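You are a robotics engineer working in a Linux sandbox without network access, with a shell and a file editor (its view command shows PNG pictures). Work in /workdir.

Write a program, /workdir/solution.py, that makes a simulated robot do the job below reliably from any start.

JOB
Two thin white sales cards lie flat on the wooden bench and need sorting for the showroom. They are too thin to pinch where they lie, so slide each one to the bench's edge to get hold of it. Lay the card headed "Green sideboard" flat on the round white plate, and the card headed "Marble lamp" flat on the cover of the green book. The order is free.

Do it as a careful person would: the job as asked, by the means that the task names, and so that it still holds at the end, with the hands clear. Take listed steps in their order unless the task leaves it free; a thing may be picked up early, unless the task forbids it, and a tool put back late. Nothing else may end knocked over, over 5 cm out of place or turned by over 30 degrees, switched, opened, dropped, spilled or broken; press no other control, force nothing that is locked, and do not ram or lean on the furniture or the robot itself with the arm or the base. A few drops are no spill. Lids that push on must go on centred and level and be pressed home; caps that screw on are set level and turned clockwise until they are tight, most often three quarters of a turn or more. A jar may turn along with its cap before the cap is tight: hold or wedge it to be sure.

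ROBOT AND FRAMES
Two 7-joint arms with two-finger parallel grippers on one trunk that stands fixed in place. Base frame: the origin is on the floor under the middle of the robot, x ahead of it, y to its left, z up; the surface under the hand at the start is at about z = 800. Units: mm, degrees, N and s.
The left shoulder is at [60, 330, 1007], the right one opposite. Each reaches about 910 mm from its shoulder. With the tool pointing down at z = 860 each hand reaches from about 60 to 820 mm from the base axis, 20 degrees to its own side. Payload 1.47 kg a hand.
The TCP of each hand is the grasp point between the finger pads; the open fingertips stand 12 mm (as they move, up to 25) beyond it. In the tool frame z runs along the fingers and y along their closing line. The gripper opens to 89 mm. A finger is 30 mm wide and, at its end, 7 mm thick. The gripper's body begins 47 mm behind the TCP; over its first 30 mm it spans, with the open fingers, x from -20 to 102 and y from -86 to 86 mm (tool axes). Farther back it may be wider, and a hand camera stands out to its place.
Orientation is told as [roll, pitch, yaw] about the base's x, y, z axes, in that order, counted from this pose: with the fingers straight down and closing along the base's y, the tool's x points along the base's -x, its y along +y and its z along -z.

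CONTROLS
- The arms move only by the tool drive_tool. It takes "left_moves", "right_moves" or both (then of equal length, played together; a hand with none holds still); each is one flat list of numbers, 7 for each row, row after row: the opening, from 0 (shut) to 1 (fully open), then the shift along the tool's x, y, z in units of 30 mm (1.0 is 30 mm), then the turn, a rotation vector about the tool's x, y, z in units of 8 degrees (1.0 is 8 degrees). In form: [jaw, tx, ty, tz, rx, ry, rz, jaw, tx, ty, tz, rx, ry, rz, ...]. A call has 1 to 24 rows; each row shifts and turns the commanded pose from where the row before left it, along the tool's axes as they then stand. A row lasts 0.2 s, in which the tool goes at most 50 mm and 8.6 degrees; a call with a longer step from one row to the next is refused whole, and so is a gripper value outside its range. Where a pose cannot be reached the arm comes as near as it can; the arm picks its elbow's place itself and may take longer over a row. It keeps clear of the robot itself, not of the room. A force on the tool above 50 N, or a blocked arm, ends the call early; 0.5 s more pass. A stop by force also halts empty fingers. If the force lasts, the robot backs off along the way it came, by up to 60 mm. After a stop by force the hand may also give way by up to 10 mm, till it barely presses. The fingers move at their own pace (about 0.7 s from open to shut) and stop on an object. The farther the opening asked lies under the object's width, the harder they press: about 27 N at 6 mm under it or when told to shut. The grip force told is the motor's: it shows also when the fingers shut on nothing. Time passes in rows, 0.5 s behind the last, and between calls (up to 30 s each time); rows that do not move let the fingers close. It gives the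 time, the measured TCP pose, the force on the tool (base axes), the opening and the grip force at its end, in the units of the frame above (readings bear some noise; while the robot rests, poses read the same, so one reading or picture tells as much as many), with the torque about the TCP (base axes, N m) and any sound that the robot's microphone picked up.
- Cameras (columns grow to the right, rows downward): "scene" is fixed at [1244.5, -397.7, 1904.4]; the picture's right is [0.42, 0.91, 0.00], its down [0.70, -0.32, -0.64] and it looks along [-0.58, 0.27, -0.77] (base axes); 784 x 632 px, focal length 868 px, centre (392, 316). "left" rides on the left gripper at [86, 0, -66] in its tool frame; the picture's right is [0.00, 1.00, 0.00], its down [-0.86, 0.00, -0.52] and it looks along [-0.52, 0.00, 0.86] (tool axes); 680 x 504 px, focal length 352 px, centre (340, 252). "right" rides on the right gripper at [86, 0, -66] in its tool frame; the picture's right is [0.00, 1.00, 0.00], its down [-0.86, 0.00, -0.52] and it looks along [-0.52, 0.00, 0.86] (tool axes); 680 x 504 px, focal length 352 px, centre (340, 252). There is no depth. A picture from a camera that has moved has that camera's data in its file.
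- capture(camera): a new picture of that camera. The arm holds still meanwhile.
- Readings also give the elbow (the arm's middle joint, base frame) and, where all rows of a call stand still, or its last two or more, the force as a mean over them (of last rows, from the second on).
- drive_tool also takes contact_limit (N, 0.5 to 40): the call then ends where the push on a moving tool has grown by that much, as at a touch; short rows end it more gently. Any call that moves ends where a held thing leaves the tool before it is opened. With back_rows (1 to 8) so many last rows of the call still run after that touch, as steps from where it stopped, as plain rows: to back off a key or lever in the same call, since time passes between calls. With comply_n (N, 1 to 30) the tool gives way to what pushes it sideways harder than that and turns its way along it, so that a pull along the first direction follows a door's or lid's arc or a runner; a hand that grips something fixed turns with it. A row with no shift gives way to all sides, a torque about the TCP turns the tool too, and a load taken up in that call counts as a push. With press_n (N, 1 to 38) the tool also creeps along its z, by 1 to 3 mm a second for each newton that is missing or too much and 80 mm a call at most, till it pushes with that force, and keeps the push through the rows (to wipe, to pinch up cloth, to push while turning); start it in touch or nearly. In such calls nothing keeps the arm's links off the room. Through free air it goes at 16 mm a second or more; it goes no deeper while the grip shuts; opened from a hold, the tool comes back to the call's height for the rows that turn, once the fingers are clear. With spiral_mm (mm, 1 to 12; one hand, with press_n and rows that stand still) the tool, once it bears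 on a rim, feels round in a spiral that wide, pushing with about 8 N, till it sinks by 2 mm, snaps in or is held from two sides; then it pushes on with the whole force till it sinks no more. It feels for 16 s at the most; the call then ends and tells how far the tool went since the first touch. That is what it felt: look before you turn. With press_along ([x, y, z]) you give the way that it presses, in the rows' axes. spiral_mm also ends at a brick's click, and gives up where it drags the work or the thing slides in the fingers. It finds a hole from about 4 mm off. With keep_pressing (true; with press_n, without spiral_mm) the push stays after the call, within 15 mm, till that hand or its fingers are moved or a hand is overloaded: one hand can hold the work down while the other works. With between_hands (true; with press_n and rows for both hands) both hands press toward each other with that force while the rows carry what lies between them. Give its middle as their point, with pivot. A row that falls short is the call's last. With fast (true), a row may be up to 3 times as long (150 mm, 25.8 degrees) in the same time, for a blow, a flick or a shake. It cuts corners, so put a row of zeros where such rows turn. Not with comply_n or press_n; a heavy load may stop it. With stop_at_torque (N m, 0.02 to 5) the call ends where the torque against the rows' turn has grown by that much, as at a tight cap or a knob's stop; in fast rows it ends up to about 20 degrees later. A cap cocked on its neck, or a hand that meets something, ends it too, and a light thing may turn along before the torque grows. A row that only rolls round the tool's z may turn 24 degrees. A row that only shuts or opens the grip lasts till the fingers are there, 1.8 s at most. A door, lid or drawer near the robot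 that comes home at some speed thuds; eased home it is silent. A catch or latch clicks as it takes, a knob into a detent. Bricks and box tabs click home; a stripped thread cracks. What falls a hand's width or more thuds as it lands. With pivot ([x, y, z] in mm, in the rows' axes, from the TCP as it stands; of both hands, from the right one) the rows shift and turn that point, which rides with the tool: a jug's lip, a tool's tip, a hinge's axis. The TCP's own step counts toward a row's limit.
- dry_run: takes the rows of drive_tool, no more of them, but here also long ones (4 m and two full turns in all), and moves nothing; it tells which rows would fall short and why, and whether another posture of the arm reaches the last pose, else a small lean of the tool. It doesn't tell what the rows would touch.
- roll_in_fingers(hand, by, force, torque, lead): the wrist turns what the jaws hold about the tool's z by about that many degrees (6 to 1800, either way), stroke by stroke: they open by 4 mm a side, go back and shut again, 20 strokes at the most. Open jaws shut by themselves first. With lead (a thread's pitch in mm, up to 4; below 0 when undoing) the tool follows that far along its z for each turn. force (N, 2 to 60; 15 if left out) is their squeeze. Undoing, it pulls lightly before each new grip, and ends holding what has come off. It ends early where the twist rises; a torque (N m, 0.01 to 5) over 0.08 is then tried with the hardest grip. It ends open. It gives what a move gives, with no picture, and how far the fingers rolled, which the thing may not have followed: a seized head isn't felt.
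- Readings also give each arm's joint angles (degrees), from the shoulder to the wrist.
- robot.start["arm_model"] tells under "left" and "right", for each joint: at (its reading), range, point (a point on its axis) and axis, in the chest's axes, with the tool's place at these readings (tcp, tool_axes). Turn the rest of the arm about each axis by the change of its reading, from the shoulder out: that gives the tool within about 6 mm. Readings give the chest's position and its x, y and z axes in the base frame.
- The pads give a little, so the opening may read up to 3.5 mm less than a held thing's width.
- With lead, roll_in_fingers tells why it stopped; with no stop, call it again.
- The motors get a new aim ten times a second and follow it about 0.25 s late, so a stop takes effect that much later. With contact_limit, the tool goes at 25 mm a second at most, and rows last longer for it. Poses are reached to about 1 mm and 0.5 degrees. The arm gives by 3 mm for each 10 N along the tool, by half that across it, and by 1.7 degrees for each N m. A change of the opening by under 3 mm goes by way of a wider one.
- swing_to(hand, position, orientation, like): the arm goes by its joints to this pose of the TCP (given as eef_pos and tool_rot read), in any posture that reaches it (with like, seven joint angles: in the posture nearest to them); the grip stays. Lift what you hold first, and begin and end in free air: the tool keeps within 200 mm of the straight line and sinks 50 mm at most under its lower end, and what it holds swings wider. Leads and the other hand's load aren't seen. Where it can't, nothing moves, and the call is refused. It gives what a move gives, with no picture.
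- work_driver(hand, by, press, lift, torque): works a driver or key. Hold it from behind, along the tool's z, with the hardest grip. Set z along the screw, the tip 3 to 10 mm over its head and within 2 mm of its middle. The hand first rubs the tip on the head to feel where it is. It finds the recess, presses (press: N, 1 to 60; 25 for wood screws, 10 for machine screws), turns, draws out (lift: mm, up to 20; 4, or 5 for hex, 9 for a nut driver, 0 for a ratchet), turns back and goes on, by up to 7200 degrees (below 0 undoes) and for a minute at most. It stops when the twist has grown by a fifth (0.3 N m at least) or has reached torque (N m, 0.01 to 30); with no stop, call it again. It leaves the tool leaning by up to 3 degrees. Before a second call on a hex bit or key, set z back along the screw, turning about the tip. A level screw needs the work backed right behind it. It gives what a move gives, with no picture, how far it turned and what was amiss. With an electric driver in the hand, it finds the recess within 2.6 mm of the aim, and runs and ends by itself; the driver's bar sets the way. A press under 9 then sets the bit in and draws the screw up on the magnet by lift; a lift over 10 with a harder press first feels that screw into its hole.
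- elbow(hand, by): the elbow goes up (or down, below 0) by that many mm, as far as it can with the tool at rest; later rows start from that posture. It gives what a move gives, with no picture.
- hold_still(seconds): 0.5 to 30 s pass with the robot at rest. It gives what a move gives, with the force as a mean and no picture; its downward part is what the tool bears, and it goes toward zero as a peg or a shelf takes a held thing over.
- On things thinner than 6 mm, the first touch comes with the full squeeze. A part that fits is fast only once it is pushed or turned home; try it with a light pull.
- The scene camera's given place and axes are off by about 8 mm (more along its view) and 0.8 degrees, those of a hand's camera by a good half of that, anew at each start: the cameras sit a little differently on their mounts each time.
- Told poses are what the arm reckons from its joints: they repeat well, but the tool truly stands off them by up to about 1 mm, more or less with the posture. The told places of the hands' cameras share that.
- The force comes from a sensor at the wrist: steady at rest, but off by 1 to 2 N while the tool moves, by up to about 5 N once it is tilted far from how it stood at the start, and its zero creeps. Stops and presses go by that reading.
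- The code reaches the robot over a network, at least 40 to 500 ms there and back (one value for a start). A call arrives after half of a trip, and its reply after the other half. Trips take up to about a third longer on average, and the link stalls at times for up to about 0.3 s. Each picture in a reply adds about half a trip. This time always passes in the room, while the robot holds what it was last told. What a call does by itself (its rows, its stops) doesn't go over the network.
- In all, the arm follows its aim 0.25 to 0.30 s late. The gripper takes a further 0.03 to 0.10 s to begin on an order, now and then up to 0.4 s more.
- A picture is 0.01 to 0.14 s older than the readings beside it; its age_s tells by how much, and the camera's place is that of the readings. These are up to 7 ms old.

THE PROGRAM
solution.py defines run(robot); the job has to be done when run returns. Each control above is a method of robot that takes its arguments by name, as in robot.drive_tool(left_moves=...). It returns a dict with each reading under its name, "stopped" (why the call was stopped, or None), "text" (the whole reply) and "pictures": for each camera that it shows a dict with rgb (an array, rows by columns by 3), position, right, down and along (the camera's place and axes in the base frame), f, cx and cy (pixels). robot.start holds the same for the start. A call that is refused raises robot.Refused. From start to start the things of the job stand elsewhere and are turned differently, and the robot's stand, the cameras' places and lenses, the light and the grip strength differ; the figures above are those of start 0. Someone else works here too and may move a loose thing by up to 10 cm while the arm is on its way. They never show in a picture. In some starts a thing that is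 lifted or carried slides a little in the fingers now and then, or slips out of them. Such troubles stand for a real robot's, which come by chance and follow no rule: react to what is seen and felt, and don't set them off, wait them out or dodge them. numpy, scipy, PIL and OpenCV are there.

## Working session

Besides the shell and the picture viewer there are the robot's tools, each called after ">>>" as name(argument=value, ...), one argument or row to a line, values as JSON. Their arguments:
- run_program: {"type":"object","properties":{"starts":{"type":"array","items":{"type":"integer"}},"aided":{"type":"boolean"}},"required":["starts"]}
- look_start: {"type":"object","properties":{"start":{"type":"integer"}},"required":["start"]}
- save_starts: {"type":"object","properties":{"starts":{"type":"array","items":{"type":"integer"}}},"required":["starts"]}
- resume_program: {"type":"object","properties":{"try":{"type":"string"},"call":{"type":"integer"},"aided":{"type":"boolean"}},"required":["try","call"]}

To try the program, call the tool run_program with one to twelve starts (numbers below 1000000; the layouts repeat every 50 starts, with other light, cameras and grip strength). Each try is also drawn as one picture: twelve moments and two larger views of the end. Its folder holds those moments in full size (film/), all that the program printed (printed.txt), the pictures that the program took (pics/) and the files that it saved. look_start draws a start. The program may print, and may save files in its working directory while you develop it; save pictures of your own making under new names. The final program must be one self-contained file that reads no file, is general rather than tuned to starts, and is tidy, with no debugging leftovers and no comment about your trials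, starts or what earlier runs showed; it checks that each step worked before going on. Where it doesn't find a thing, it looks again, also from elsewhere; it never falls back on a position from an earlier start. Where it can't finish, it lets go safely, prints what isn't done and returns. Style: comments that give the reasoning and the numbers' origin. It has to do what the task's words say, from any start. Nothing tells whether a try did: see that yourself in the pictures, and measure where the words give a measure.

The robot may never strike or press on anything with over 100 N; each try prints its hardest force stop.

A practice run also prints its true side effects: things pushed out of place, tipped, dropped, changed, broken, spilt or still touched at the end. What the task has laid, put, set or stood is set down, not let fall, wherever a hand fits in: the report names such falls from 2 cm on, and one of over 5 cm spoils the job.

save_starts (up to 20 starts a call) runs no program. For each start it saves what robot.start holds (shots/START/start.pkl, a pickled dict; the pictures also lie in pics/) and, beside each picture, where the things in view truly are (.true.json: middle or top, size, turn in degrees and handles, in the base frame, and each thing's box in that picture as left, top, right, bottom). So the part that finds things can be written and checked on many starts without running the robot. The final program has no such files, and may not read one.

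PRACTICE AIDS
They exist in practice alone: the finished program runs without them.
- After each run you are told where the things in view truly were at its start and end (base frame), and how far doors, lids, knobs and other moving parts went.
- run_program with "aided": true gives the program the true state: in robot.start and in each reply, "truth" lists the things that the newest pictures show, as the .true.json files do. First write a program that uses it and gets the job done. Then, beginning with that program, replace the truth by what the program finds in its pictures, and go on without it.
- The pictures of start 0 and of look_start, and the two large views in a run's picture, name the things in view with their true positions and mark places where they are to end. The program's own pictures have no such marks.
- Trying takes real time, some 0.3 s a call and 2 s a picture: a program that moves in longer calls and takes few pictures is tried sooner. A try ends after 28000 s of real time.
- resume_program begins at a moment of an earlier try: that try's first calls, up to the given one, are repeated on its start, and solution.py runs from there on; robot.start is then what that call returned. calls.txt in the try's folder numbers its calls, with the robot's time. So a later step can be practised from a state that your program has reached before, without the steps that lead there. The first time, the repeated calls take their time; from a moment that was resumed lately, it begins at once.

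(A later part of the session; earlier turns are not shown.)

View /workdir/dev/a.jpg

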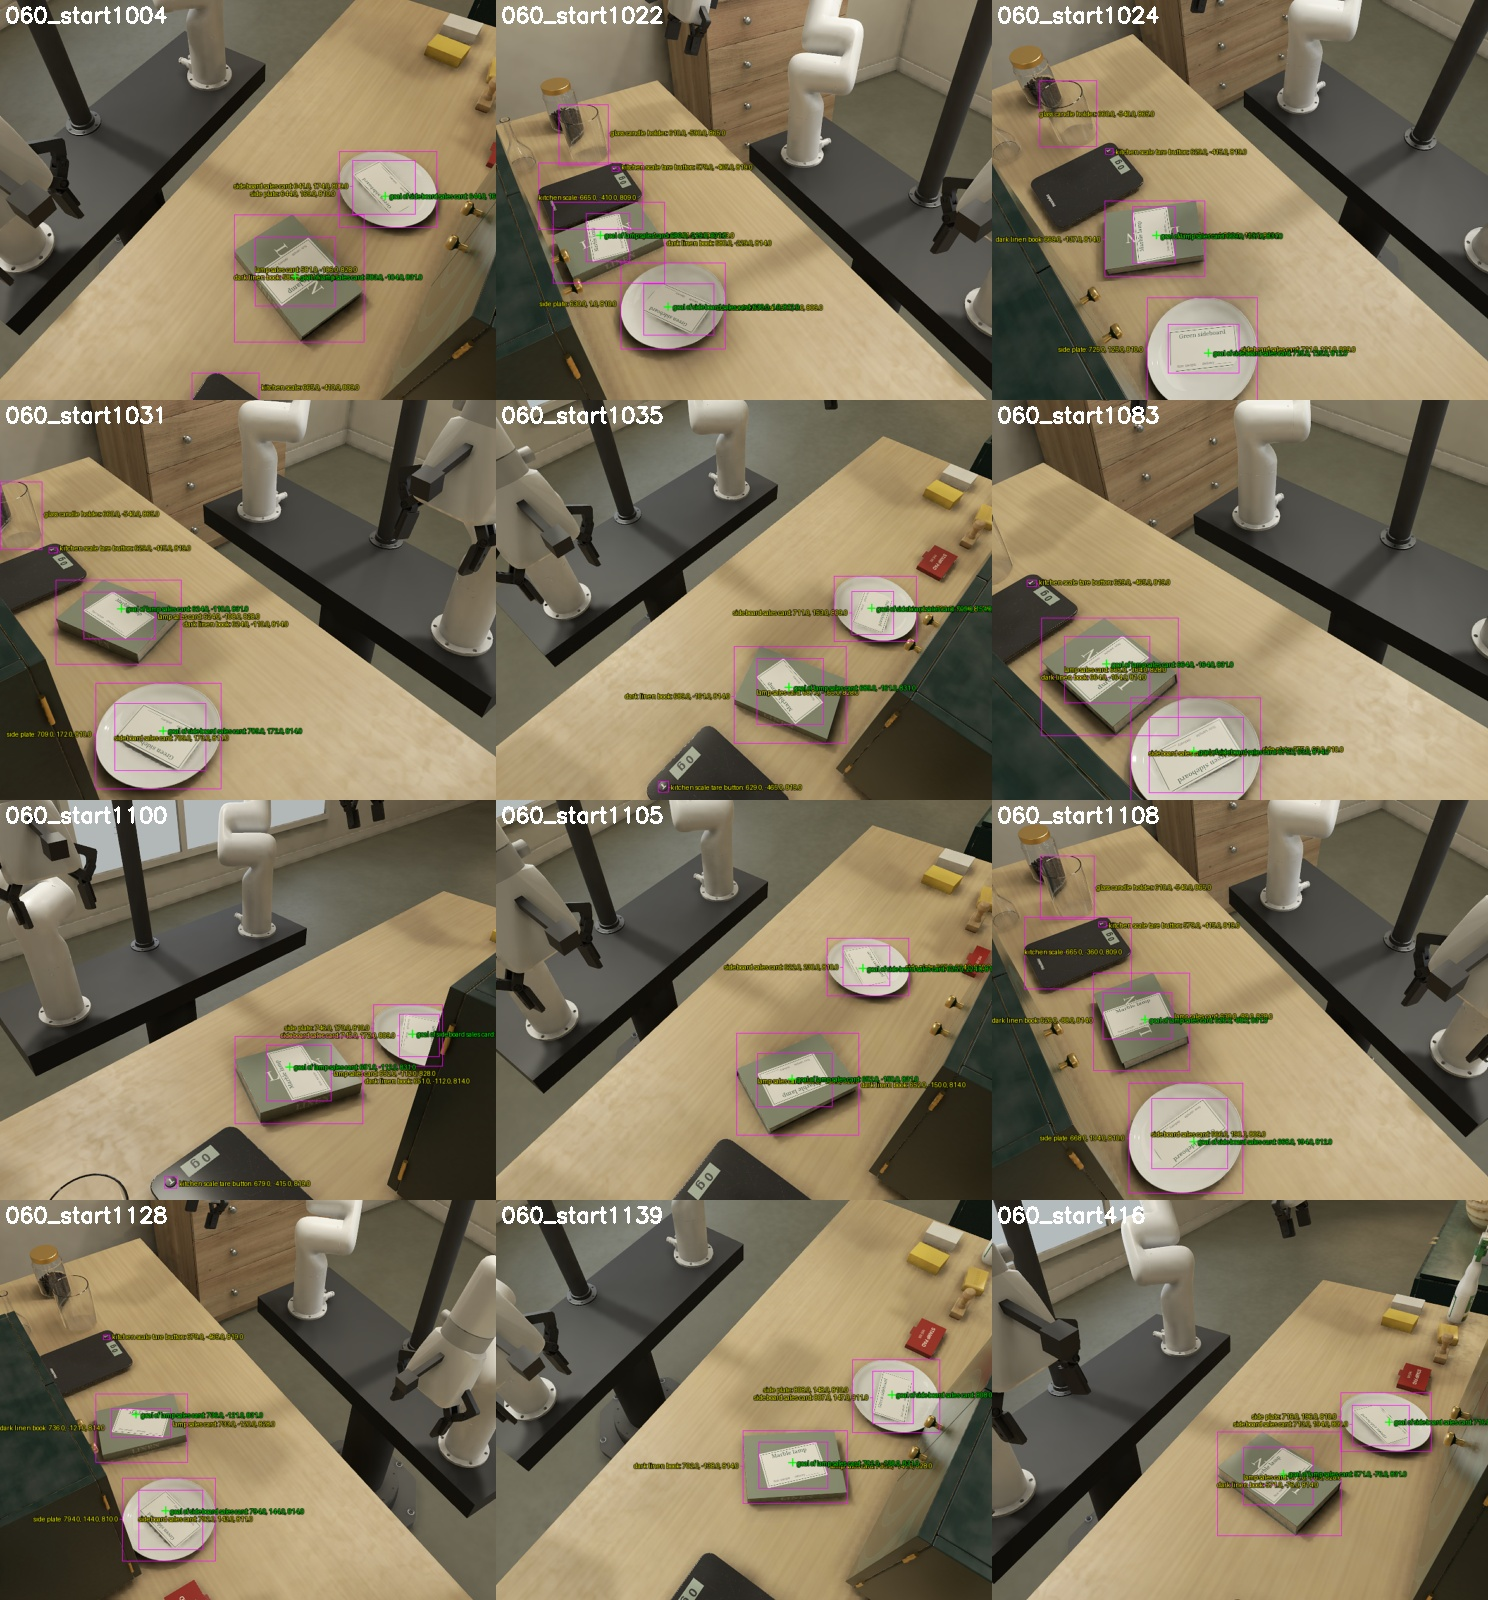

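```bash
cd /workdir && sed -n 420,830p solution.py
```

```text
REST_JOINTS = [44.0, -53.0, -29.0, 127.0, -30.0, 83.0, 21.0]


def camera_on_top(pitch, yaw):
    """Tool axes: pointing toward yaw, so far below level, the fingers side by side and the camera above."""
    return turn(UP * yaw) @ turn([0, pitch, 0]) @ np.array([[0.0, 0, 1], [0, -1, 0], [1, 0, 0]])


class Arm:
    """One arm: straight moves, touching, dragging and looking."""

    def __init__(self, robot, name, readings):
        self.robot, self.name, self.readings = robot, name, readings
        self.side = 1 if name == "left" else -1
        self.shoulder = np.array([60.0, 330.0 * self.side, 1007.0])
        self.gap = FULL_GAP
        self.held = None  # the pose of a pinched card in the tool's axes
        self.wood = wood_tone(robot.start["pictures"][name]["rgb"])
        self.mount = np.zeros(6)
        # High and to its own side, out of the other arm's way.
        self.rest = Pose(np.array([390.0, 380.0 * self.side, 1150.0]), camera_on_top(70, 0))

    @property
    def pose(self):
        angles = self.readings[self.name + "_tool_rot"]
        return Pose(np.array(self.readings[self.name + "_eef_pos"], float),
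                    Rotation.from_euler("xyz", angles, degrees=True).as_matrix() @ POINTING_DOWN)

    def bearing(self, point):
        return yaw_of(point - self.shoulder)

    def jaws_level(self, pitch, yaw):
        """Tool axes with one finger above the other and the camera toward the robot's middle."""
        return camera_on_top(pitch, yaw) @ turn(UP * 90 * self.side)

    def face_up(self, axes):
        """With the jaws level: the normal of the pads' plane that points upward."""
        return -self.side * axes[:, 1]

    def rows(self, goals, step, turn_step):
        """drive_tool rows along straight lines from the present pose through the goals."""
        rows, (at, axes) = [], self.pose
        for goal in goals:
            shift = goal.at - at
            spin = Rotation.from_matrix(axes.T @ goal.axes).as_rotvec(degrees=True)
            count = int(np.ceil(max(np.linalg.norm(shift) / step, np.linalg.norm(spin) / turn_step, 1)))
            for _ in range(count):
                rows.append([self.gap / FULL_GAP, *(shift @ axes / count / 30), *(spin / count / 8)])
                axes = axes @ turn(spin / count)
            at = goal.at
        return rows

    def moves(self, rows):
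        return {self.name + "_moves": [float(value) for row in rows for value in row]}

    def drive(self, rows, **options):
        """Plays rows, 24 to a call. Gives why they were stopped, or None."""
        for first in range(0, len(rows), 24):
            reply = self.robot.drive_tool(**self.moves(rows[first:first + 24]), **options)
            self.readings.update(reply)
            if reply["stopped"]:
                return reply["stopped"]
        return None

    def can_reach(self, *goals):
        return "every row is in reach" in self.robot.dry_run(**self.moves(self.rows(goals, 200, 40)[:24]))["text"]

    def check_hold(self):
        """On a card the shut fingers read 0.3 to 0.5 mm; on nothing they read 0."""
        if self.held and self.readings[self.name + "_width"] < 0.15:
            self.held = None
            raise Trouble("the card slipped out of the fingers")

    def move(self, *goals, step=45.0, turn_step=8.0, touch=None):
        """Goes through the goals. With touch (N) it stops at a touch, and tells whether there was one."""
        options = {"contact_limit": touch} if touch else {}
        stopped = self.drive(self.rows(goals, step, turn_step), **options)
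        self.check_hold()
        if stopped and "held thing left" in stopped and not self.held:
            # Not this hand's concern: it was the other's card, or one that has just been let go.
            stopped = self.drive(self.rows(goals[-1:], step, turn_step), **options)
        if stopped and touch and "changed by as much as was asked" in stopped:
            return True
        if stopped:
            raise Trouble(f"the {self.name} arm was {stopped}")
        off_turn = Rotation.from_matrix(self.pose.axes.T @ goals[-1].axes).magnitude()
        if np.linalg.norm(self.pose.at - goals[-1].at) > 6 or np.degrees(off_turn) > 4:
            raise Trouble(f"the {self.name} arm fell short of {goals[-1].at.round()}")
        return False

    def lift(self, height):
        """Rises from whatever it touches. After a press the arm springs some mm, so the end is checked loosely."""
        at, axes = self.pose
        self.drive(self.rows([Pose(at + UP * 12, axes)], 4, 8)
                   + self.rows([Pose(at + UP * max(height - 12, 0), axes)], 30, 8))
        missing = at[2] + height - self.pose.at[2]
        if missing > 12:
            # Too folded or too stretched to go straight up, the arm rises on a slant toward the middle of its reach.
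            slant = heading_to(self.bearing(at)) * np.sign(550 - apart(at, self.shoulder))
            self.move(Pose(self.pose.at + (UP + slant) * missing, axes), step=20)

    def set_gap(self, gap):
        self.gap = gap
        return self.drive([[gap / FULL_GAP] + [0.0] * 6] * 3)

    def drag(self, by, force):
        """With the fingertips on a card, presses and moves by so much. Tells whether it went all the way.

        The card creeps under the fingertips, the more the faster they go: with 8 N at 9 mm/s it lags by 3 %.
        Its friction (4 N) bends the arm back by 3 mm, so the rows go that much farther and return. Should a
        fingertip catch, the limit ends the pull; at this pace the stop's delay adds only 15 N."""
        still = [[0.0] * 7]
        self.drive(still * 6, press_n=force)
        at, axes = self.pose
        rows = self.rows([Pose(at + by + by / np.linalg.norm(by) * 3, axes), Pose(at + by, axes)], 1.8, 8)
        return not self.drive(rows + still, press_n=force, contact_limit=12)

    def park(self):
        """Goes to the rest pose, and back into the rest posture if the elbow has wandered."""
        if np.linalg.norm(self.pose.at - self.rest.at) > 5:
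            self.gap = FULL_GAP
            # A camera on the hand's near side is left there: the swing takes it round the way the wrist allows.
            facing = self.pose.axes[:, 0] @ self.rest.axes[:, 0] > -0.5
            goal = self.rest if facing else Pose(self.rest.at, self.pose.axes)
            # It may fall short; the swing does the rest.
            self.drive(self.rows([goal], 45, 8))
        if np.abs(np.subtract(self.readings[self.name + "_joint angles"], REST_JOINTS)).max() > 15:
            # A swing may sink by 50 mm and turn the gripper, which stands out 102 mm, toward the book.
            too_low = BENCH_Z + TOP["book"] + 50 + 102 - self.pose.at[2]
            if too_low > 0:
                self.lift(too_low + 30)
            angles = Rotation.from_matrix(self.rest.axes @ POINTING_DOWN).as_euler("xyz", degrees=True)
            self.readings.update(self.robot.swing_to(
                hand=self.name, position=self.rest.at.tolist(), orientation=angles.tolist(), like=REST_JOINTS))

    def view(self):
        return View(self.robot.capture(camera=self.name)["pictures"][self.name], self.wood, self.mount)

    def vantage(self, point, height, back, yaw):
        """The tool's pose that has the camera so high over a point and so far back from it, facing yaw.

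        The point then shows 8 degrees above the picture's middle, clear of the fingers."""
        axes = camera_on_top(np.degrees(np.arctan2(height, back)) - 31 + 8, yaw)
        return Pose(point + UP * height - heading_to(yaw) * back - axes @ CAMERA, axes)

    def go_to_see(self, point, height, back=0.0, yaw=None):
        """Takes the camera over a point; where that is out of reach, to as near as it gets."""
        yaw = self.bearing(point) if yaw is None else yaw
        for more in (0, 60, -60, 120, -120, 200):
            goal = self.vantage(point, height, back + more, yaw)
            if self.can_reach(goal):
                self.gap = FULL_GAP
                self.move(goal)
                return
        raise Trouble(f"the {self.name} camera cannot get over {point.round()}")


# ---------------------------------------------------------------- the job

CARD_RIM = np.vstack([rectangle(CARD, 4.0)[0], CARD * np.array([(1, 1), (-1, 1), (-1, -1), (1, -1)])])
FINGER_HALF_WIDTH = 15.0
OVERHANG = 30.0      # of the card's middle line: the pads are 38 mm long
STAYS_ON = 14.0      # the card's middle stays this far inside the edge: its rounding and thrice the error of sight
DRAG_FORCE = 8.0     # on a card on the bench
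LIGHT_FORCE = 4.0    # on a card on the plate or the book: about their own weight, too little to tip or shift them
PRESS_BEHIND = 12.0  # the fingertips press this far beyond the card's middle, so they stay over the bench
PINCH_GAP = 22.0     # the opening round a card
PINCH_PITCH = 8.0    # as level as the arm gets over the robot's own stand when the bench is at its nearest
RAMP_PITCH = 46.0    # steep enough for the card to slide off the pad and the knuckle to clear the plate's rim
KNUCKLE = (42.5, 61.5)  # the gripper's lowest point at that opening: behind and below the TCP; felt on the bench

# Where along the edge a hand can pinch, counted toward its own side, with a cost in mm of dragging. Farther
# out its own shoulder is in the way and in the middle the robot's mast; beyond that it reaches across.
PINCH_SPOTS = [(105, 0), (88, 15), (122, 15), (-90, 300), (-120, 300)]

# From where one hand watches the other lay a card: the camera's height, its distance back from the place, and
# its swing toward the bench's back, which takes the arm past the other's forearm. The steepest view comes first;
# the second is in reach over a plate far out to the side as well.
WATCHING = [(460, 110, 15), (460, 230, 15), (380, 230, 30), (500, 170, 0)]

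# Where to look for things whose place is not known: the front of the bench, its back, then in between and aside.
SEARCH_POINTS = [(420, 150), (420, -150), (700, 230), (700, -130), (450, 330), (450, -330), (440, 20),
                 (700, 40), (700, 400), (700, -330), (540, 150), (540, -150)]
SEARCH_SHIFTS = [(0, 0), (-30, 70), (40, -70)]  # each search is made from other places than the one before
FARTHEST_IN = 620.0  # a searching camera stays this near, clear of the cabinet, and is tilted to see farther


def outside_by(kind, pose, points):
    """How far points lie outside a thing, seen from above; below 0 inside it."""
    local = (points - pose.at) @ turn(UP * yaw_of(pose.axes[:, 0]))[:, :2]
    if kind == "plate":
        return np.linalg.norm(local, axis=-1) - PLATE_RADIUS
    beyond = abs(local) - (BOOK if kind == "book" else CARD)
    return np.linalg.norm(np.maximum(beyond, 0), axis=-1) + np.minimum(beyond.max(axis=-1), 0)


def stands_out(card, direction, width):
    """How far a card reaches from its middle in a direction, within a band so wide to each side."""
    rim = place(card, CARD_RIM) - card.at
    return (rim @ direction)[abs(rim @ np.cross(card.axes[:, 2], direction)) <= width].max()


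class Job:
    def __init__(self, robot):
        self.robot = robot
        readings = dict(robot.start)
        self.left, self.right = Arm(robot, "left", readings), Arm(robot, "right", readings)
        self.bench = BENCH_Z
        self.edge = None
        self.things = {}  # poses by heading, "plate" and "book"
        self.calibrated = set()
        self.search_shifts = cycle(SEARCH_SHIFTS)
        self.attempts = dict.fromkeys(JOBS, 0)
        self.carrying = None  # the heading of the card last taken up
        self.laid = set()     # the headings last seen where they belong

    def other(self, arm):
        return self.right if arm is self.left else self.left

    def arm_for(self, point):
        return self.left if point[1] > 0 else self.right

    def carrier(self, name):
        """The hand that lays a card: each serves the place that lies more to its side."""
        between = (self.things["plate"].at[1] + self.things["book"].at[1]) / 2
        return self.left if self.things[JOBS[name]].at[1] > between else self.right

    def plane(self, point, height):
        return Pose(np.array([point[0], point[1], self.bench + height]), np.eye(3))

    # ------------------------------------------------------------ finding things

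    def look(self, point, height, arm=None, back=40.0, yaw=None):
        """A picture from above a point of the bench, with the other hand out of the way."""
        arm = arm or self.arm_for(point)
        self.other(arm).park()
        arm.go_to_see(self.plane(point, 0).at, height, back, yaw)
        return arm.view()

    def lying_cards(self, view, point, half):
        """The cards round a point, on the bench or on something, by heading (None: could not be read)."""
        # On the plate one end of a card's border may be lost in the slope, which leaves three quarters of it.
        fits = detect(view, "card", [self.plane(point, 3), self.plane(point, 22)], (half, half), 0.6)
        return {read_heading(view, f.pose): f for f in reversed(fits)}

    def leaning_cards(self, view, point):
        """The same for cards that lean steeply on the plate's rim or on a side of the book near a point."""
        planes = []
        for kind in TOP.keys() & self.things.keys():
            thing = self.things[kind]
            for spot, normal in zip(*(every[::15] for every in OUTLINES[kind])):
                if apart(place(thing, spot), point) < 140:
                    hinge = np.cross(UP, thing.axes[:, :2] @ normal)
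                    planes += [Pose(place(thing, spot), turn(hinge * tilt)) for tilt in (22, 33, 44)]
        return {read_heading(view, f.pose): f for f in reversed(detect(view, "card", planes, (120, 120), 0.6))}

    def find_place(self, view, kind, point, half, least):
        """The fit of the plate or the book round a point, or None."""
        return next(iter(detect(view, kind, [self.plane(point, TOP[kind])], (half, half), least)), None)

    def survey(self):
        """Looks for everything anew: where it was last seen, then where it was glimpsed, then all over.

        A card that is not found is left out, so that the other one can still be done."""
        wanted = [*sorted(JOBS, key=lambda name: name != self.carrying), *TOP]
        last_seen, found, glimpses = dict(self.things), {}, []
        search = list(np.add(SEARCH_POINTS, next(self.search_shifts)))
        backs = cycle((40, -50, 130))  # a lamp's glare on a card moves off it with the camera
        for _ in range(len(search) + 12):
            missing = [name for name in wanted if name not in found]
            if not missing and self.edge:
                break
            hint = next((name for name in missing if name in last_seen), None)
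            if hint:
                point, height, back = last_seen.pop(hint).at, 320, 40
            elif glimpses and any(name in JOBS for name in missing):
                point, height, back = glimpses.pop(), 240, next(backs)
            elif search:
                point = search.pop(0)
                height, back = 340, max(40, point[0] - FARTHEST_IN)
            else:
                break
            view = self.look(point, height, back=back, yaw=0)
            cards = self.lying_cards(view, point, 330)
            if self.carrying in missing and self.carrying not in cards:
                cards.update(self.leaning_cards(view, point))
            for name, card in cards.items():
                # With one end (a fifth of its border) cut off at the picture's margin, a card's distance is
                # ill defined, so such a card gets a look of its own.
                if name and (card.seen > 0.9 or apart(card.pose.at, point) < 60):
                    found.setdefault(name, card.pose)
                elif name not in found and all(apart(card.pose.at, found[key].at) > 40 for key in JOBS if key in found):
                    glimpses.append(card.pose.at)
            for kind in TOP.keys() - found.keys():
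                # A card may hide part of the outline; right where the thing was, half of it is proof enough. Elsewhere
                # the floor beside the bench can match that much, and a thing that is cut off gets a look of its own.
                thing = self.find_place(view, kind, point, 330, 0.5)
                if thing and (thing.seen > 0.7 or kind == hint and apart(thing.pose.at, point) < 60):
                    found[kind] = thing.pose
                elif thing and thing.seen > 0.58:
                    last_seen.setdefault(kind, thing.pose)
            self.edge = self.edge or find_edge(view, self.plane((point[0] - 80, point[1]), 0), (160, 280))
        lost = [kind for kind in TOP if kind not in found] + ["bench's edge"] * (not self.edge)
        self.things = {**self.things, **found} if lost else found
        if lost:
            raise Trouble("not found: the " + ", the ".join(lost))

    def calibrate(self, arm, cards):
        """Measures how a camera sits on its mount, from the nearest of these cards seen from three directions."""
        point = min(cards, key=lambda card: apart(card.at, arm.shoulder)).at
        # From 200 mm a card is found some 12 mm to either side of a plane; a camera may be off by more than that.
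        planes = [self.plane(point, height) for height in (-10, 10)]
        sightings = []
        for height, backs, swing in ((330, (40, 130), 0), (200, (-100, 50), 40), (200, (-100, 50), -40)):
            for back in backs:  # where glare hides the card, it is seen from the other side
                view = self.look(point, height, arm, back, arm.bearing(point) + swing)
                fits = detect(view, "card", planes, (110, 110), 0.8)
                if fits:
                    sightings.append((view, fits[0]))
                    break
            else:
                raise Trouble("a card is no longer where it was")
        solved = solve_mount(sightings)
        if not solved:
            raise Trouble("three views of a card disagree")
        arm.mount, card = solved
        self.bench, self.edge = float(card.at[2]), None
        self.calibrated.add(arm)

    # ------------------------------------------------------------ judging

    def room(self, name, points, kinds=None):
        """How far points are from the things other than the named card."""
        return np.min([outside_by(kind, pose, points) for kind, pose in self.things.items()
                       if kind != name and (kinds is None or kind in kinds)], axis=0)

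    def lies_on_bench(self, name):
        card = self.things[name]
        if self.room(name, place(card, CARD_RIM), TOP).min() > 3:
            return True
        # A corner can lie under the plate's rim; a card that leans on the plate or the book tilts by over 8 degrees.
        return tilt_of(card) < 5 and self.room(name, card.at, TOP) > 0

    def is_laid(self, name):
        """Whether a card lies flat in the middle of its plate or book."""
        card, kind = self.things[name], JOBS[name]
        off = apart(card.at, self.things[kind].at)
        over = outside_by(kind, self.things[kind], corners(card)).max()
        # 13 mm off its middle, the plate's slope tilts a card by 5 degrees. Across the book a card barely fits.
        centred = off < 13 if kind == "plate" else over < -1 or off < 5
        return centred and tilt_of(card) < 8

    # ------------------------------------------------------------ sliding

    def on_edge(self, y):
        sideways = self.edge.axes[:, 1]
        return self.edge.at + sideways * (y - self.edge.at[1]) / sideways[1]

    def brink(self, card, along):
        """Where a card's middle has to be for the pinch, at this y on the edge."""
        inward = self.edge.axes[:, 0]
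        return self.on_edge(along) + inward * max(STAYS_ON, stands_out(card, -inward, 2.5) - OVERHANG)

    def route(self, name):
        """The cheapest way for a card to the edge, straight or by one bend, that touches nothing on the bench.

        Gives (cost, bends, y on the edge), or None."""
        card = self.things[name]
        rim = (np.vstack([place(card, CARD_RIM[::3]), corners(card)]) - card.at) * [1, 1, 0]
        needed = min(12.0, self.room(name, card.at + rim).min() - 1)

        def free(start, end):
            way = np.linspace(start, end, int(apart(start, end) / 8) + 2)
            return self.room(name, way[:, None] + rim).min() >= needed

        bends = [self.edge.at + self.edge.axes @ (inward, y - self.edge.at[1], 0)
                 for inward in range(40, 330, 30) for y in range(-450, 451, 30)]
        options = []
        for spot, cost in PINCH_SPOTS:
            along = spot * self.carrier(name).side
            end = self.brink(card, along)
            if self.room(name, end + rim).min() >= 10:
                options.append((cost + apart(card.at, end), [], along, end))
                options += [(cost + 30 + apart(card.at, b) + apart(b, end), [b], along, end) for b in bends]
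        for cost, way, along, end in sorted(options, key=lambda option: option[0]):
            stops = [card.at, *way, end]
            if all(free(a, b) for a, b in zip(stops, stops[1:])):
                return cost, way, along
        return None

    def come_over(self, name):
        """Brings the nearer hand over a card and makes sure that it is still there. Gives that hand."""
        planned = self.things[name]
        arm = self.arm_for(planned.at)
        fits = detect(self.look(planned.at, 220, arm, 0, 0), "card", [planned], (100, 100), 0.55)
        if not fits or apart(fits[0].pose.at, planned.at) > 10:
            raise Trouble(f'"{name}" is not where it was')
        self.things[name] = fits[0].pose
        return arm

    def far_in(self, point):
        """Whether a hand's camera, standing out 100 mm, would come near the tall things at the bench's back."""
        return (point - self.edge.at) @ self.edge.axes[:, 0] > 280

    def press_on(self, arm, card, offset, axes):
        """Sets the shut fingertips on a card, beside its middle by an offset."""
        spot = card.at + offset
        spot[2] -= offset @ card.axes[:, 2] / card.axes[2, 2]
        above = np.array([spot[0], spot[1], max(spot[2] + 15, self.bench + TOP["book"] + 12) + TIP])
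        if arm.pose.at[2] < above[2] - 3:
            arm.lift(above[2] - arm.pose.at[2])
```

```bash
cd /workdir && sed -n 830,1230p solution.py
```

```text
            arm.lift(above[2] - arm.pose.at[2])
        arm.gap = 0.0
        arm.move(Pose(above, axes))
        if not arm.move(Pose(spot + UP * (TIP - 10), axes), step=5, touch=3):
            raise Trouble("the fingertips found no card under them")
        if abs(arm.pose.at[2] - TIP - spot[2]) > 8:
            raise Trouble("the fingertips met something other than the card")

    def slide(self, name, stops, offset, force):
        """Drags a card through the stops, each a function from its pose to (where to, whether it is there).

        Between the pulls the dragging hand's own camera checks where the card has got to."""
        arm = self.come_over(name)
        card = self.things[name]
        # The camera looks back at the edge, or from the side where there is no room for it.
        axes = camera_on_top(90, -80 * arm.side if self.far_in(card.at) else 0)
        self.press_on(arm, card, offset, axes)
        for _ in range(24):
            view = arm.view()
            # With its ends in glare or out of the picture, a card matches anywhere along its long sides;
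            # so where the fingertips should have taken it is tried as well.
            best = max([fit(view, "card", card), *detect(view, "card", [card], (110, 110), 0)], key=lambda f: f.seen)
            if best.seen < 0.45 or apart(best.pose.at, card.at) > 22:
                raise Trouble(f'"{name}" is not under the fingertips')
            self.things[name] = card = best.pose
            near_edge = self.on_edge(card.at[1])
            if apart(card.at, near_edge) < 70:
                # Seen in the same picture as the card, the edge shares any error with it.
                edge = find_edge(view, Pose(near_edge, self.edge.axes), (16, 130))
                if edge and abs((edge.at - near_edge) @ self.edge.axes[:, 0]) < 5:
                    self.edge = Pose(edge.at, self.edge.axes)
            while stops and stops[0](card)[1]:
                stops = stops[1:]
            if not stops:
                arm.lift(95)
                return
            if apart(arm.pose.at, card.at + offset) > 9:
                self.press_on(arm, card, offset, axes)
                continue
            pull = level(stops[0](card)[0] - card.at)
            start = arm.pose.at
            unhindered = arm.drag(pull * min(1.0, 80 / np.linalg.norm(pull)), force)
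            card = Pose(card.at + level(arm.pose.at - start), card.axes)
            if not unhindered:
                self.press_on(arm, card, offset, axes)
        raise Trouble(f'"{name}" does not follow the fingertips')

    def slide_to_edge(self, name, bends, along):
        def at_brink(card):
            goal = self.brink(card, along)
            across, aside, _ = (goal - card.at) @ self.edge.axes
            return goal, -4 < across < 2 and abs(aside) < 9

        # A line fitted elsewhere may be several mm off here, so the edge is measured where the card will cross it.
        spot = self.on_edge(along)
        view = self.look(spot + self.edge.axes[:, 0] * 50, 280, self.arm_for(self.things[name].at), 0, 0)
        edge = find_edge(view, Pose(spot, self.edge.axes), (30, 220))
        if not edge:
            raise Trouble("the bench's edge cannot be made out")
        self.edge = edge
        stops = [lambda card, bend=bend: (bend, apart(card.at, bend) < 8) for bend in bends]
        self.slide(name, stops + [at_brink], self.edge.axes[:, 0] * PRESS_BEHIND, DRAG_FORCE)

    def push(self, name, kind):
        """Pushes a card that leans on the book or the plate's rim down its own slope, by its raised end.

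        Pressing would wedge it: on 15 degrees or more the fingertips only slide down its face."""
        arm = self.come_over(name)
        card, thing = self.things[name], self.things[kind]
        down = heading_to(yaw_of(card.axes[:, 2]))
        if down @ (card.at - thing.at) < 0:
            raise Trouble(f'"{name}" does not lean away from the {kind}')
        # The shut fingers are 14 mm thick; they come down 8 mm behind the card and pass 2.5 mm over the thing.
        start = card.at - down * (stands_out(card, -down, FINGER_HALF_WIDTH + 5) + 15)
        line = np.linspace(start, card.at, 80)
        end = line[abs(outside_by(kind, thing, line)).argmin()]
        start[2] = end[2] = self.bench + TOP[kind] + 2.5 + TIP
        # Their flat side leads, with the camera toward the bench's back only if there is room for it.
        yaws = [(yaw_of(down) + 180 + quarter) % 360 - 180 for quarter in (-90, 90)]
        yaws = [yaw for yaw in yaws if abs(yaw) > 60 or not self.far_in(start)]
        axes = camera_on_top(90, min(yaws, key=lambda yaw: abs(yaw + 30 * arm.side)))
        above = Pose(np.append(start[:2], corners(card)[:, 2].max() + 15 + TIP), axes)
        arm.gap = 0.0
        arm.move(above)
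        if arm.move(Pose(start, axes), Pose(end, axes), step=5, touch=3):
            raise Trouble(f'the fingertips met something on their way to push "{name}"')
        # The last few mm, too low to be pushed, are dragged off: right over its support the card is not wedged.
        arm.move(Pose(end - UP * 6, axes), step=2, touch=2)
        arm.drag(down * 35, LIGHT_FORCE)
        arm.lift(95)

    def free_places(self, name, near):
        """Places on the front of the bench: those with 20 mm to spare round a card first, the nearest first."""
        places = [self.edge.at + self.edge.axes @ (inward, y - self.edge.at[1], 0)
                  for inward in range(90, 231, 20) for y in range(-300, 401, 20)]
        needed = np.linalg.norm(CARD) + 20
        return sorted(places, key=lambda p: apart(p, near) + 1000 * max(0.0, needed - self.room(name, p)))

    # ------------------------------------------------------------ pinching

    def pinch(self, name, arm):
        """Takes a card that stands out over the edge and lifts it over the bench."""
        card, watcher = self.things[name], self.other(arm)
        inward = self.edge.axes[:, 0]
        inside = (card.at - self.edge.at) @ inward
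        on_edge = np.append((card.at - inward * inside)[:2], self.bench + 1)
        axes = arm.jaws_level(PINCH_PITCH, yaw_of(inward))
        # The lower finger goes down 9 mm short of the card, counting a band 8 mm wider than itself.
        short = stands_out(card, -inward, FINGER_HALF_WIDTH + 8) - inside + 9
        ready = on_edge - inward * short - axes[:, 2] * TIP

        # Dragging may have taken the elbow far round; the pinch needs it where the rest posture puts it.
        self.withdraw()
        arm.move(Pose(on_edge + inward * 25 + UP * 130, camera_on_top(90, 0)))
        arm.gap = PINCH_GAP
        arm.move(Pose(on_edge - inward * 30 + UP * 130, axes), Pose(ready + UP * 60, axes))
        watcher.go_to_see(on_edge + inward * 70, 330, 80)
        arm.move(Pose(ready, axes), step=20)
        seen = detect(watcher.view(), "card", [card], (110, 110), 0.6)
        if not seen or apart(seen[0].pose.at, card.at) > 7:
            raise Trouble(f'"{name}" is no longer at the edge')

        # The lower fingertip feels for the bench's front; the upper one passes over the card.
        if not arm.move(Pose(ready + inward * (short + 8), axes), step=4, touch=3):
            raise Trouble("the lower finger did not find the bench's front")
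        felt = (arm.pose.at + axes[:, 2] * TIP - on_edge) @ inward
        if felt < -8:
            raise Trouble("the fingers met something short of the bench")
        # Level with the middle of the pads, the card is hardly levered when they shut.
        arm.move(Pose(ready + inward * (short + felt - 2) + UP * 2, axes))
        arm.set_gap(0.0)
        ahead, aside = (card.at + inward * felt - arm.pose.at) @ self.edge.axes[:, :2]
        tilt = turn(self.edge.axes[:, 1] * PINCH_PITCH)
        flat = turn(UP * yaw_of(card.axes[:, 0]))
        arm.held = Pose((tilt @ self.edge.axes @ (ahead, aside, 0)) @ axes, axes.T @ tilt @ flat)
        # Up past the edge, then in over the bench at once, so that a card that slips does not fall to the floor.
        at = arm.pose.at
        arm.move(Pose(at + UP * 16, axes), Pose(at + UP * 52 + inward * 45, axes), step=12)
        self.measure_hold(arm, watcher.view())

    def measure_hold(self, arm, view):
        """Measures how the card sits in the fingers. Tells whether this picture showed it."""
        at, axes = arm.pose
        expected = Pose(at + axes @ arm.held.at, axes @ arm.held.axes)
        normal = arm.face_up(axes)
        for card in detect(view, "card", [expected], (130, 130), 0.5):
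            in_plane = abs((card.pose.at - at) @ normal) < 9 and card.pose.axes[:, 2] @ normal > np.cos(np.radians(7))
            if in_plane and outside_by("card", card.pose, at + axes[:, 2] * (TIP - 5)) < 0:
                # It lies in the pads' plane; only its place and turn within that plane are taken from the picture.
                middle = place(expected, view.on_plane(view.pixels(card.pose.at)[None], expected)[0])
                twist = yaw_of(card.pose.axes[:, 0] @ expected.axes)
                arm.held = Pose((middle - at) @ axes, arm.held.axes @ turn(UP * twist))
                return True
        return False

    # ------------------------------------------------------------ laying down

    def ground(self, kind, point):
        """The height of the surface at a point of the plate, the book or the bench."""
        if kind == "plate":
            # The plate's bottom is 6 mm high and flat out to 66 mm; from there it rises evenly to the rim.
            return self.bench + np.interp(apart(point, self.things[kind].at), (66, 96), (6, TOP[kind]))
        return self.bench + TOP.get(kind, 0.0)

    def laying(self, arm, kind, middle, yaw):
        """The tool's poses that lay the held card with its middle at a point: far end down, then the release."""
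        rim = place(arm.held, CARD_RIM)
        far = rim[:, 2].max()
        near = rim[abs(rim[:, 0]) <= FINGER_HALF_WIDTH + 2, 2].min()  # the card's end that rests on the lower pad
        ahead = heading_to(yaw)
        height = self.bench + REST.get(kind, 0.0)
        # On a level surface the card skids on by about 4 mm as it comes down; the plate's slope stops it.
        skid = 0.0 if kind == "plate" else 4.0
        far_end = (np.append(middle[:2], height) + ahead * (far - arm.held.at[2] - skid)
                   - arm.jaws_level(0, yaw)[:, 0] * arm.held.at[0])

        # As flat as it can be with the opened knuckle 4 mm clear of whatever is under it.
        for pitch in np.arange(14.0, RAMP_PITCH):
            axes = arm.jaws_level(pitch, yaw)
            down = Pose(far_end + UP - axes[:, 2] * far, axes)
            knuckle = down.at - axes[:, 2] * KNUCKLE[0] - arm.face_up(axes) * KNUCKLE[1]
            under = [TOP[k] for k in TOP if k == kind or outside_by(k, self.things[k], knuckle) < 45]
            if knuckle[2] > self.bench + max(under, default=0.0) + 4:
                break

        # The opened hand steepens and draws back so that the far end stays where it is while the near end
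        # slides down the pad. The pad's lip is 5 mm over the fingertip's underside, which keeps 3 mm clear.
        axes = arm.jaws_level(RAMP_PITCH, yaw)
        length = far - near
        last = far_end - ahead * (length + 12)
        lip = max(self.ground(kind, last + axes[:, 0] * s * FINGER_HALF_WIDTH) for s in (-1, 1))
        lip = max(lip, height) + 8 - height
        release = []
        for on_pad in (min(TIP - near, 18.0), -10.0):
            rise = lip + max(on_pad, 0) * np.sin(np.radians(RAMP_PITCH))
            near_end = far_end - ahead * (np.sqrt(length ** 2 - rise ** 2) - min(on_pad, 0)) + UP * rise
            lower_lip = near_end + axes[:, 2] * max(on_pad, 0)
            release.append(Pose(lower_lip - axes[:, 2] * TIP + arm.face_up(axes) * PINCH_GAP / 2, axes))
        return down, release

    def laying_yaws(self, arm, kind, middle):
        """The directions from which the hand may lay the card, the best first.

        Pointing 20 to 75 degrees outward of the line from its shoulder, the wrist neither straightens nor runs
        out of turn; beyond 45 degrees it would cross the other arm. On the book the card should lie lengthwise."""
        straight = arm.side * arm.bearing(middle)
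        yaws = arm.side * np.arange(straight + 20, max(straight + 21, min(straight + 75, 46)), 3.0)

        def cost(yaw):
            awkward = abs(arm.side * yaw - straight - 35) / 10
            if kind != "book":
                return awkward
            card = Pose(middle, arm.jaws_level(0, yaw) @ arm.held.axes)
            return awkward + max(outside_by(kind, self.things[kind], corners(card)).max(), -22)

        return sorted(yaws, key=cost)

    def hover(self, arm, kind, middle):
        """Carries the card to just above where it is to lie. Gives the direction chosen."""
        # Low, so that a card that slips has no way to fall: its far end, and with it the knuckle, passes 8 mm
        # over the tallest thing within 100 mm (a card's half diagonal and a margin) of the way.
        way = np.linspace(arm.pose.at, middle, 20)
        tallest = max((TOP[k] for k in TOP if outside_by(k, self.things[k], way).min() < 100), default=0.0)
        now = yaw_of(arm.pose.axes[:, 2])
        for yaw in self.laying_yaws(arm, kind, middle)[::2][:5]:
            down, release = self.laying(arm, kind, middle, yaw)
            over = Pose(down.at + UP * (tallest + 8 - REST.get(kind, 0.0)), down.axes)
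            # The hand dips its fingers in the first 60 mm of the way, which lifts the knuckle. If it can, it turns
            # outward then, and inward only afterwards: that keeps the wrist away from its own shoulder.
            rest_of_way = max(0.0, 1 - 60 / max(apart(arm.pose.at, over.at), 1.0))
            for early in sorted((yaw, now), key=lambda angle: -arm.side * angle):
                dipped = Pose(over.at + level(arm.pose.at - over.at) * rest_of_way,
                              turn(UP * (early - yaw)) @ over.axes)
                if arm.can_reach(dipped, over, down, *release):
                    arm.move(dipped, over, step=30, turn_step=5)
                    return yaw
        raise Trouble(f"the {kind} is out of reach")

    def set_down(self, arm, kind, middle, yaw):
        down, release = self.laying(arm, kind, middle, yaw)
        arm.move(Pose(down.at + UP * max(8.0, arm.pose.at[2] - down.at[2] - 5), down.axes), step=15)
        arm.move(down, step=5, touch=4)
        arm.held = None
        arm.set_gap(PINCH_GAP)
        arm.move(*release, step=4, turn_step=3)
        away = release[-1].at - heading_to(yaw) * 20
        arm.move(Pose(away + UP * 20, release[-1].axes), Pose(away + UP * 80, release[-1].axes), step=15)

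    def watch(self, arm, kind):
        """With the other hand's camera, measures the hovering card and the plate or book under it.

        What stays hidden from every side has not left its place under the hand, so its last measure stands."""
        watcher, point = self.other(arm), self.plane(self.things[kind].at, 0).at
        card_seen, target = False, None
        for height, back, swing in WATCHING:
            goal = watcher.vantage(point, height, back, watcher.bearing(point) + swing * arm.side)
            if watcher.can_reach(goal):
                watcher.move(goal)
                view = watcher.view()
                watcher.park()  # by the way it came, before the working arm moves across that way
                arm.check_hold()
                card_seen = self.measure_hold(arm, view) or card_seen
                target = self.find_place(view, kind, point, 260, 0.4) or target
                if card_seen and target:
                    break
        if target:
            self.things[kind] = target.pose

    def lay(self, name, arm):
        """Lays the held card on its plate or book, once a look from above shows both where they were thought."""
        kind = JOBS[name]
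        self.other(arm).park()
        for _ in range(5):
            yaw = self.hover(arm, kind, self.things[kind].at)
            planned = self.laying(arm, kind, self.things[kind].at, yaw)[0]
            self.watch(arm, kind)
            if apart(self.laying(arm, kind, self.things[kind].at, yaw)[0].at, planned.at) < 12:
                self.set_down(arm, kind, self.things[kind].at, yaw)
                return
        raise Trouble(f'"{name}" and the {kind} do not stay in line')

    # ------------------------------------------------------------ the whole

    def put_aside(self, arm):
        """Sets a held card down on a free part of the bench, or else lowers it where it is."""
        try:
            self.other(arm).park()
            places = self.free_places(self.carrying, arm.pose.at)
            # Nearer to the shoulder the arm would fold to the ends of its joints; farther it would stretch.
            middle = next(point for point in places if 480 < apart(point, arm.shoulder) < 750)
            self.set_down(arm, "bench", middle, self.hover(arm, "bench", middle))
            self.things[self.carrying] = Pose(middle, np.eye(3))
        except (Trouble, self.robot.Refused):
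            if arm.held:
                arm.move(Pose(self.plane(arm.pose.at, 20).at, arm.pose.axes), step=5, touch=3)

    def withdraw(self):
        """Gets both hands empty and clear, from wherever they are."""
        for arm in sorted((self.left, self.right), key=lambda a: a.pose.at[2]):
            if arm.held and arm.pose.at[2] > self.bench + 15:
                self.put_aside(arm)
            at, axes = arm.pose
            if at[2] < self.bench + 120:
                if abs(axes[2, 2]) < 0.8:
                    # A card may be between the fingers or rest on the lower one: draw back before rising.
                    arm.held, arm.gap = None, PINCH_GAP
                    arm.drive(arm.rows([Pose(at - axes[:, 2] * 5, axes)], 2, 8)
                              + arm.rows([Pose(at - axes[:, 2] * 45, axes)], 10, 8))
                arm.lift(self.bench + 130 - arm.pose.at[2])
        for arm in sorted((self.left, self.right), key=lambda a: -a.pose.at[2]):
            arm.park()

    def set_right(self, name):
        """For a card that has slipped onto the plate or the book, or was laid off the middle."""
        card = self.things[name]
        kind = min(TOP, key=lambda kind: outside_by(kind, self.things[kind], card.at))
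        thing = self.things[kind]
        inside, outward = -outside_by(kind, thing, card.at), heading_to(yaw_of(card.at - thing.at))
        on_rim = kind == "plate" and outside_by(kind, thing, corners(card)).max() > 0
        if inside < 0 and tilt_of(card) > 7:
            self.push(name, kind)
        elif kind == JOBS[name] and not on_rim:
            # Pressed near its outer end, a card is helped along by the plate's slope. The whole fingertip
            # has to be on the card, and so far inside the rim or the cover that nothing tips.
            offset = outward * min(stands_out(card, outward, 5) - 22 if kind == "plate" else 0.0, inside - 20)
            self.slide(name, [lambda card: (thing.at, apart(card.at, thing.at) < 4)], offset, LIGHT_FORCE)
        else:
            # From the rim a card follows the fingertips only uphill, so it is taken off and begun anew. Pressed
            # behind its middle, it tips outward once it is far enough over; the next step pushes it down.
            way = outward if on_rim else heading_to(yaw_of(self.free_places(name, card.at)[0] - card.at))
            self.slide(name, [lambda card: (card.at + way * 25, outside_by(kind, thing, card.at) > 3)],
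                       -way * 15, LIGHT_FORCE)

    def advance(self, names):
        """Does the next thing that one of these cards needs."""
        routes = {name: self.route(name) if self.lies_on_bench(name) else (0.0,) for name in names}
        if not any(routes.values()):
            raise Trouble("no card has a free way to the edge")
        # The card with the shorter way goes first; one that has had three turns lets the other one go.
        name = min(filter(routes.get, names), key=lambda name: (self.attempts[name] // 3, routes[name][0]))
        self.attempts[name] += 1
        if not self.lies_on_bench(name):
            self.set_right(name)
            return
        self.carrying = name
        self.slide_to_edge(name, *routes[name][1:])
        arm = self.carrier(name)
        self.pinch(name, arm)
        try:
            self.lay(name, arm)
        finally:
            at, axes = arm.pose
            self.things[name] = Pose(at + level(axes[:, 2]) * 60, np.eye(3))  # where to look for it first

    def work(self):
        """Looks, does one step and looks again, till both cards are seen in place or it has to give up."""
        troubles = 0
        for turns_left in reversed(range(24)):
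            try:
                self.withdraw()
                self.survey()
                flat = [self.things[name] for name in JOBS if name in self.things and self.lies_on_bench(name)]
                if flat and len(self.calibrated) < 2:
                    for arm in (self.left, self.right):
                        if arm not in self.calibrated:
                            self.calibrate(arm, flat)
                    self.survey()
                seen = [name for name in JOBS if name in self.things]
                self.laid = set(filter(self.is_laid, seen))
                to_do = [name for name in seen if name not in self.laid]
                if len(self.laid) == len(JOBS) or not turns_left:
                    return
                if not to_do:
                    troubles += 2  # the whole bench has just been searched; a few more times are enough
                    raise Trouble("not found: " + ", ".join(f'"{name}"' for name in JOBS if name not in seen))
                self.advance(to_do)
            except (Trouble, self.robot.Refused) as trouble:
                print("Looking again:", trouble)
                troubles += 1
                if troubles >= 12:
                    return


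def run(robot):
    job = Job(robot)
    job.work()
    try:
        job.withdraw()
    except (Trouble, robot.Refused) as trouble:
        print("The hands could not be parked:", trouble)
    for name, kind in JOBS.items():
        if name in job.laid:
            print(f'"{name}" lies on the {kind}.')
        else:
            print(f'NOT DONE: "{name}" was not seen lying flat on the {kind}.')
```

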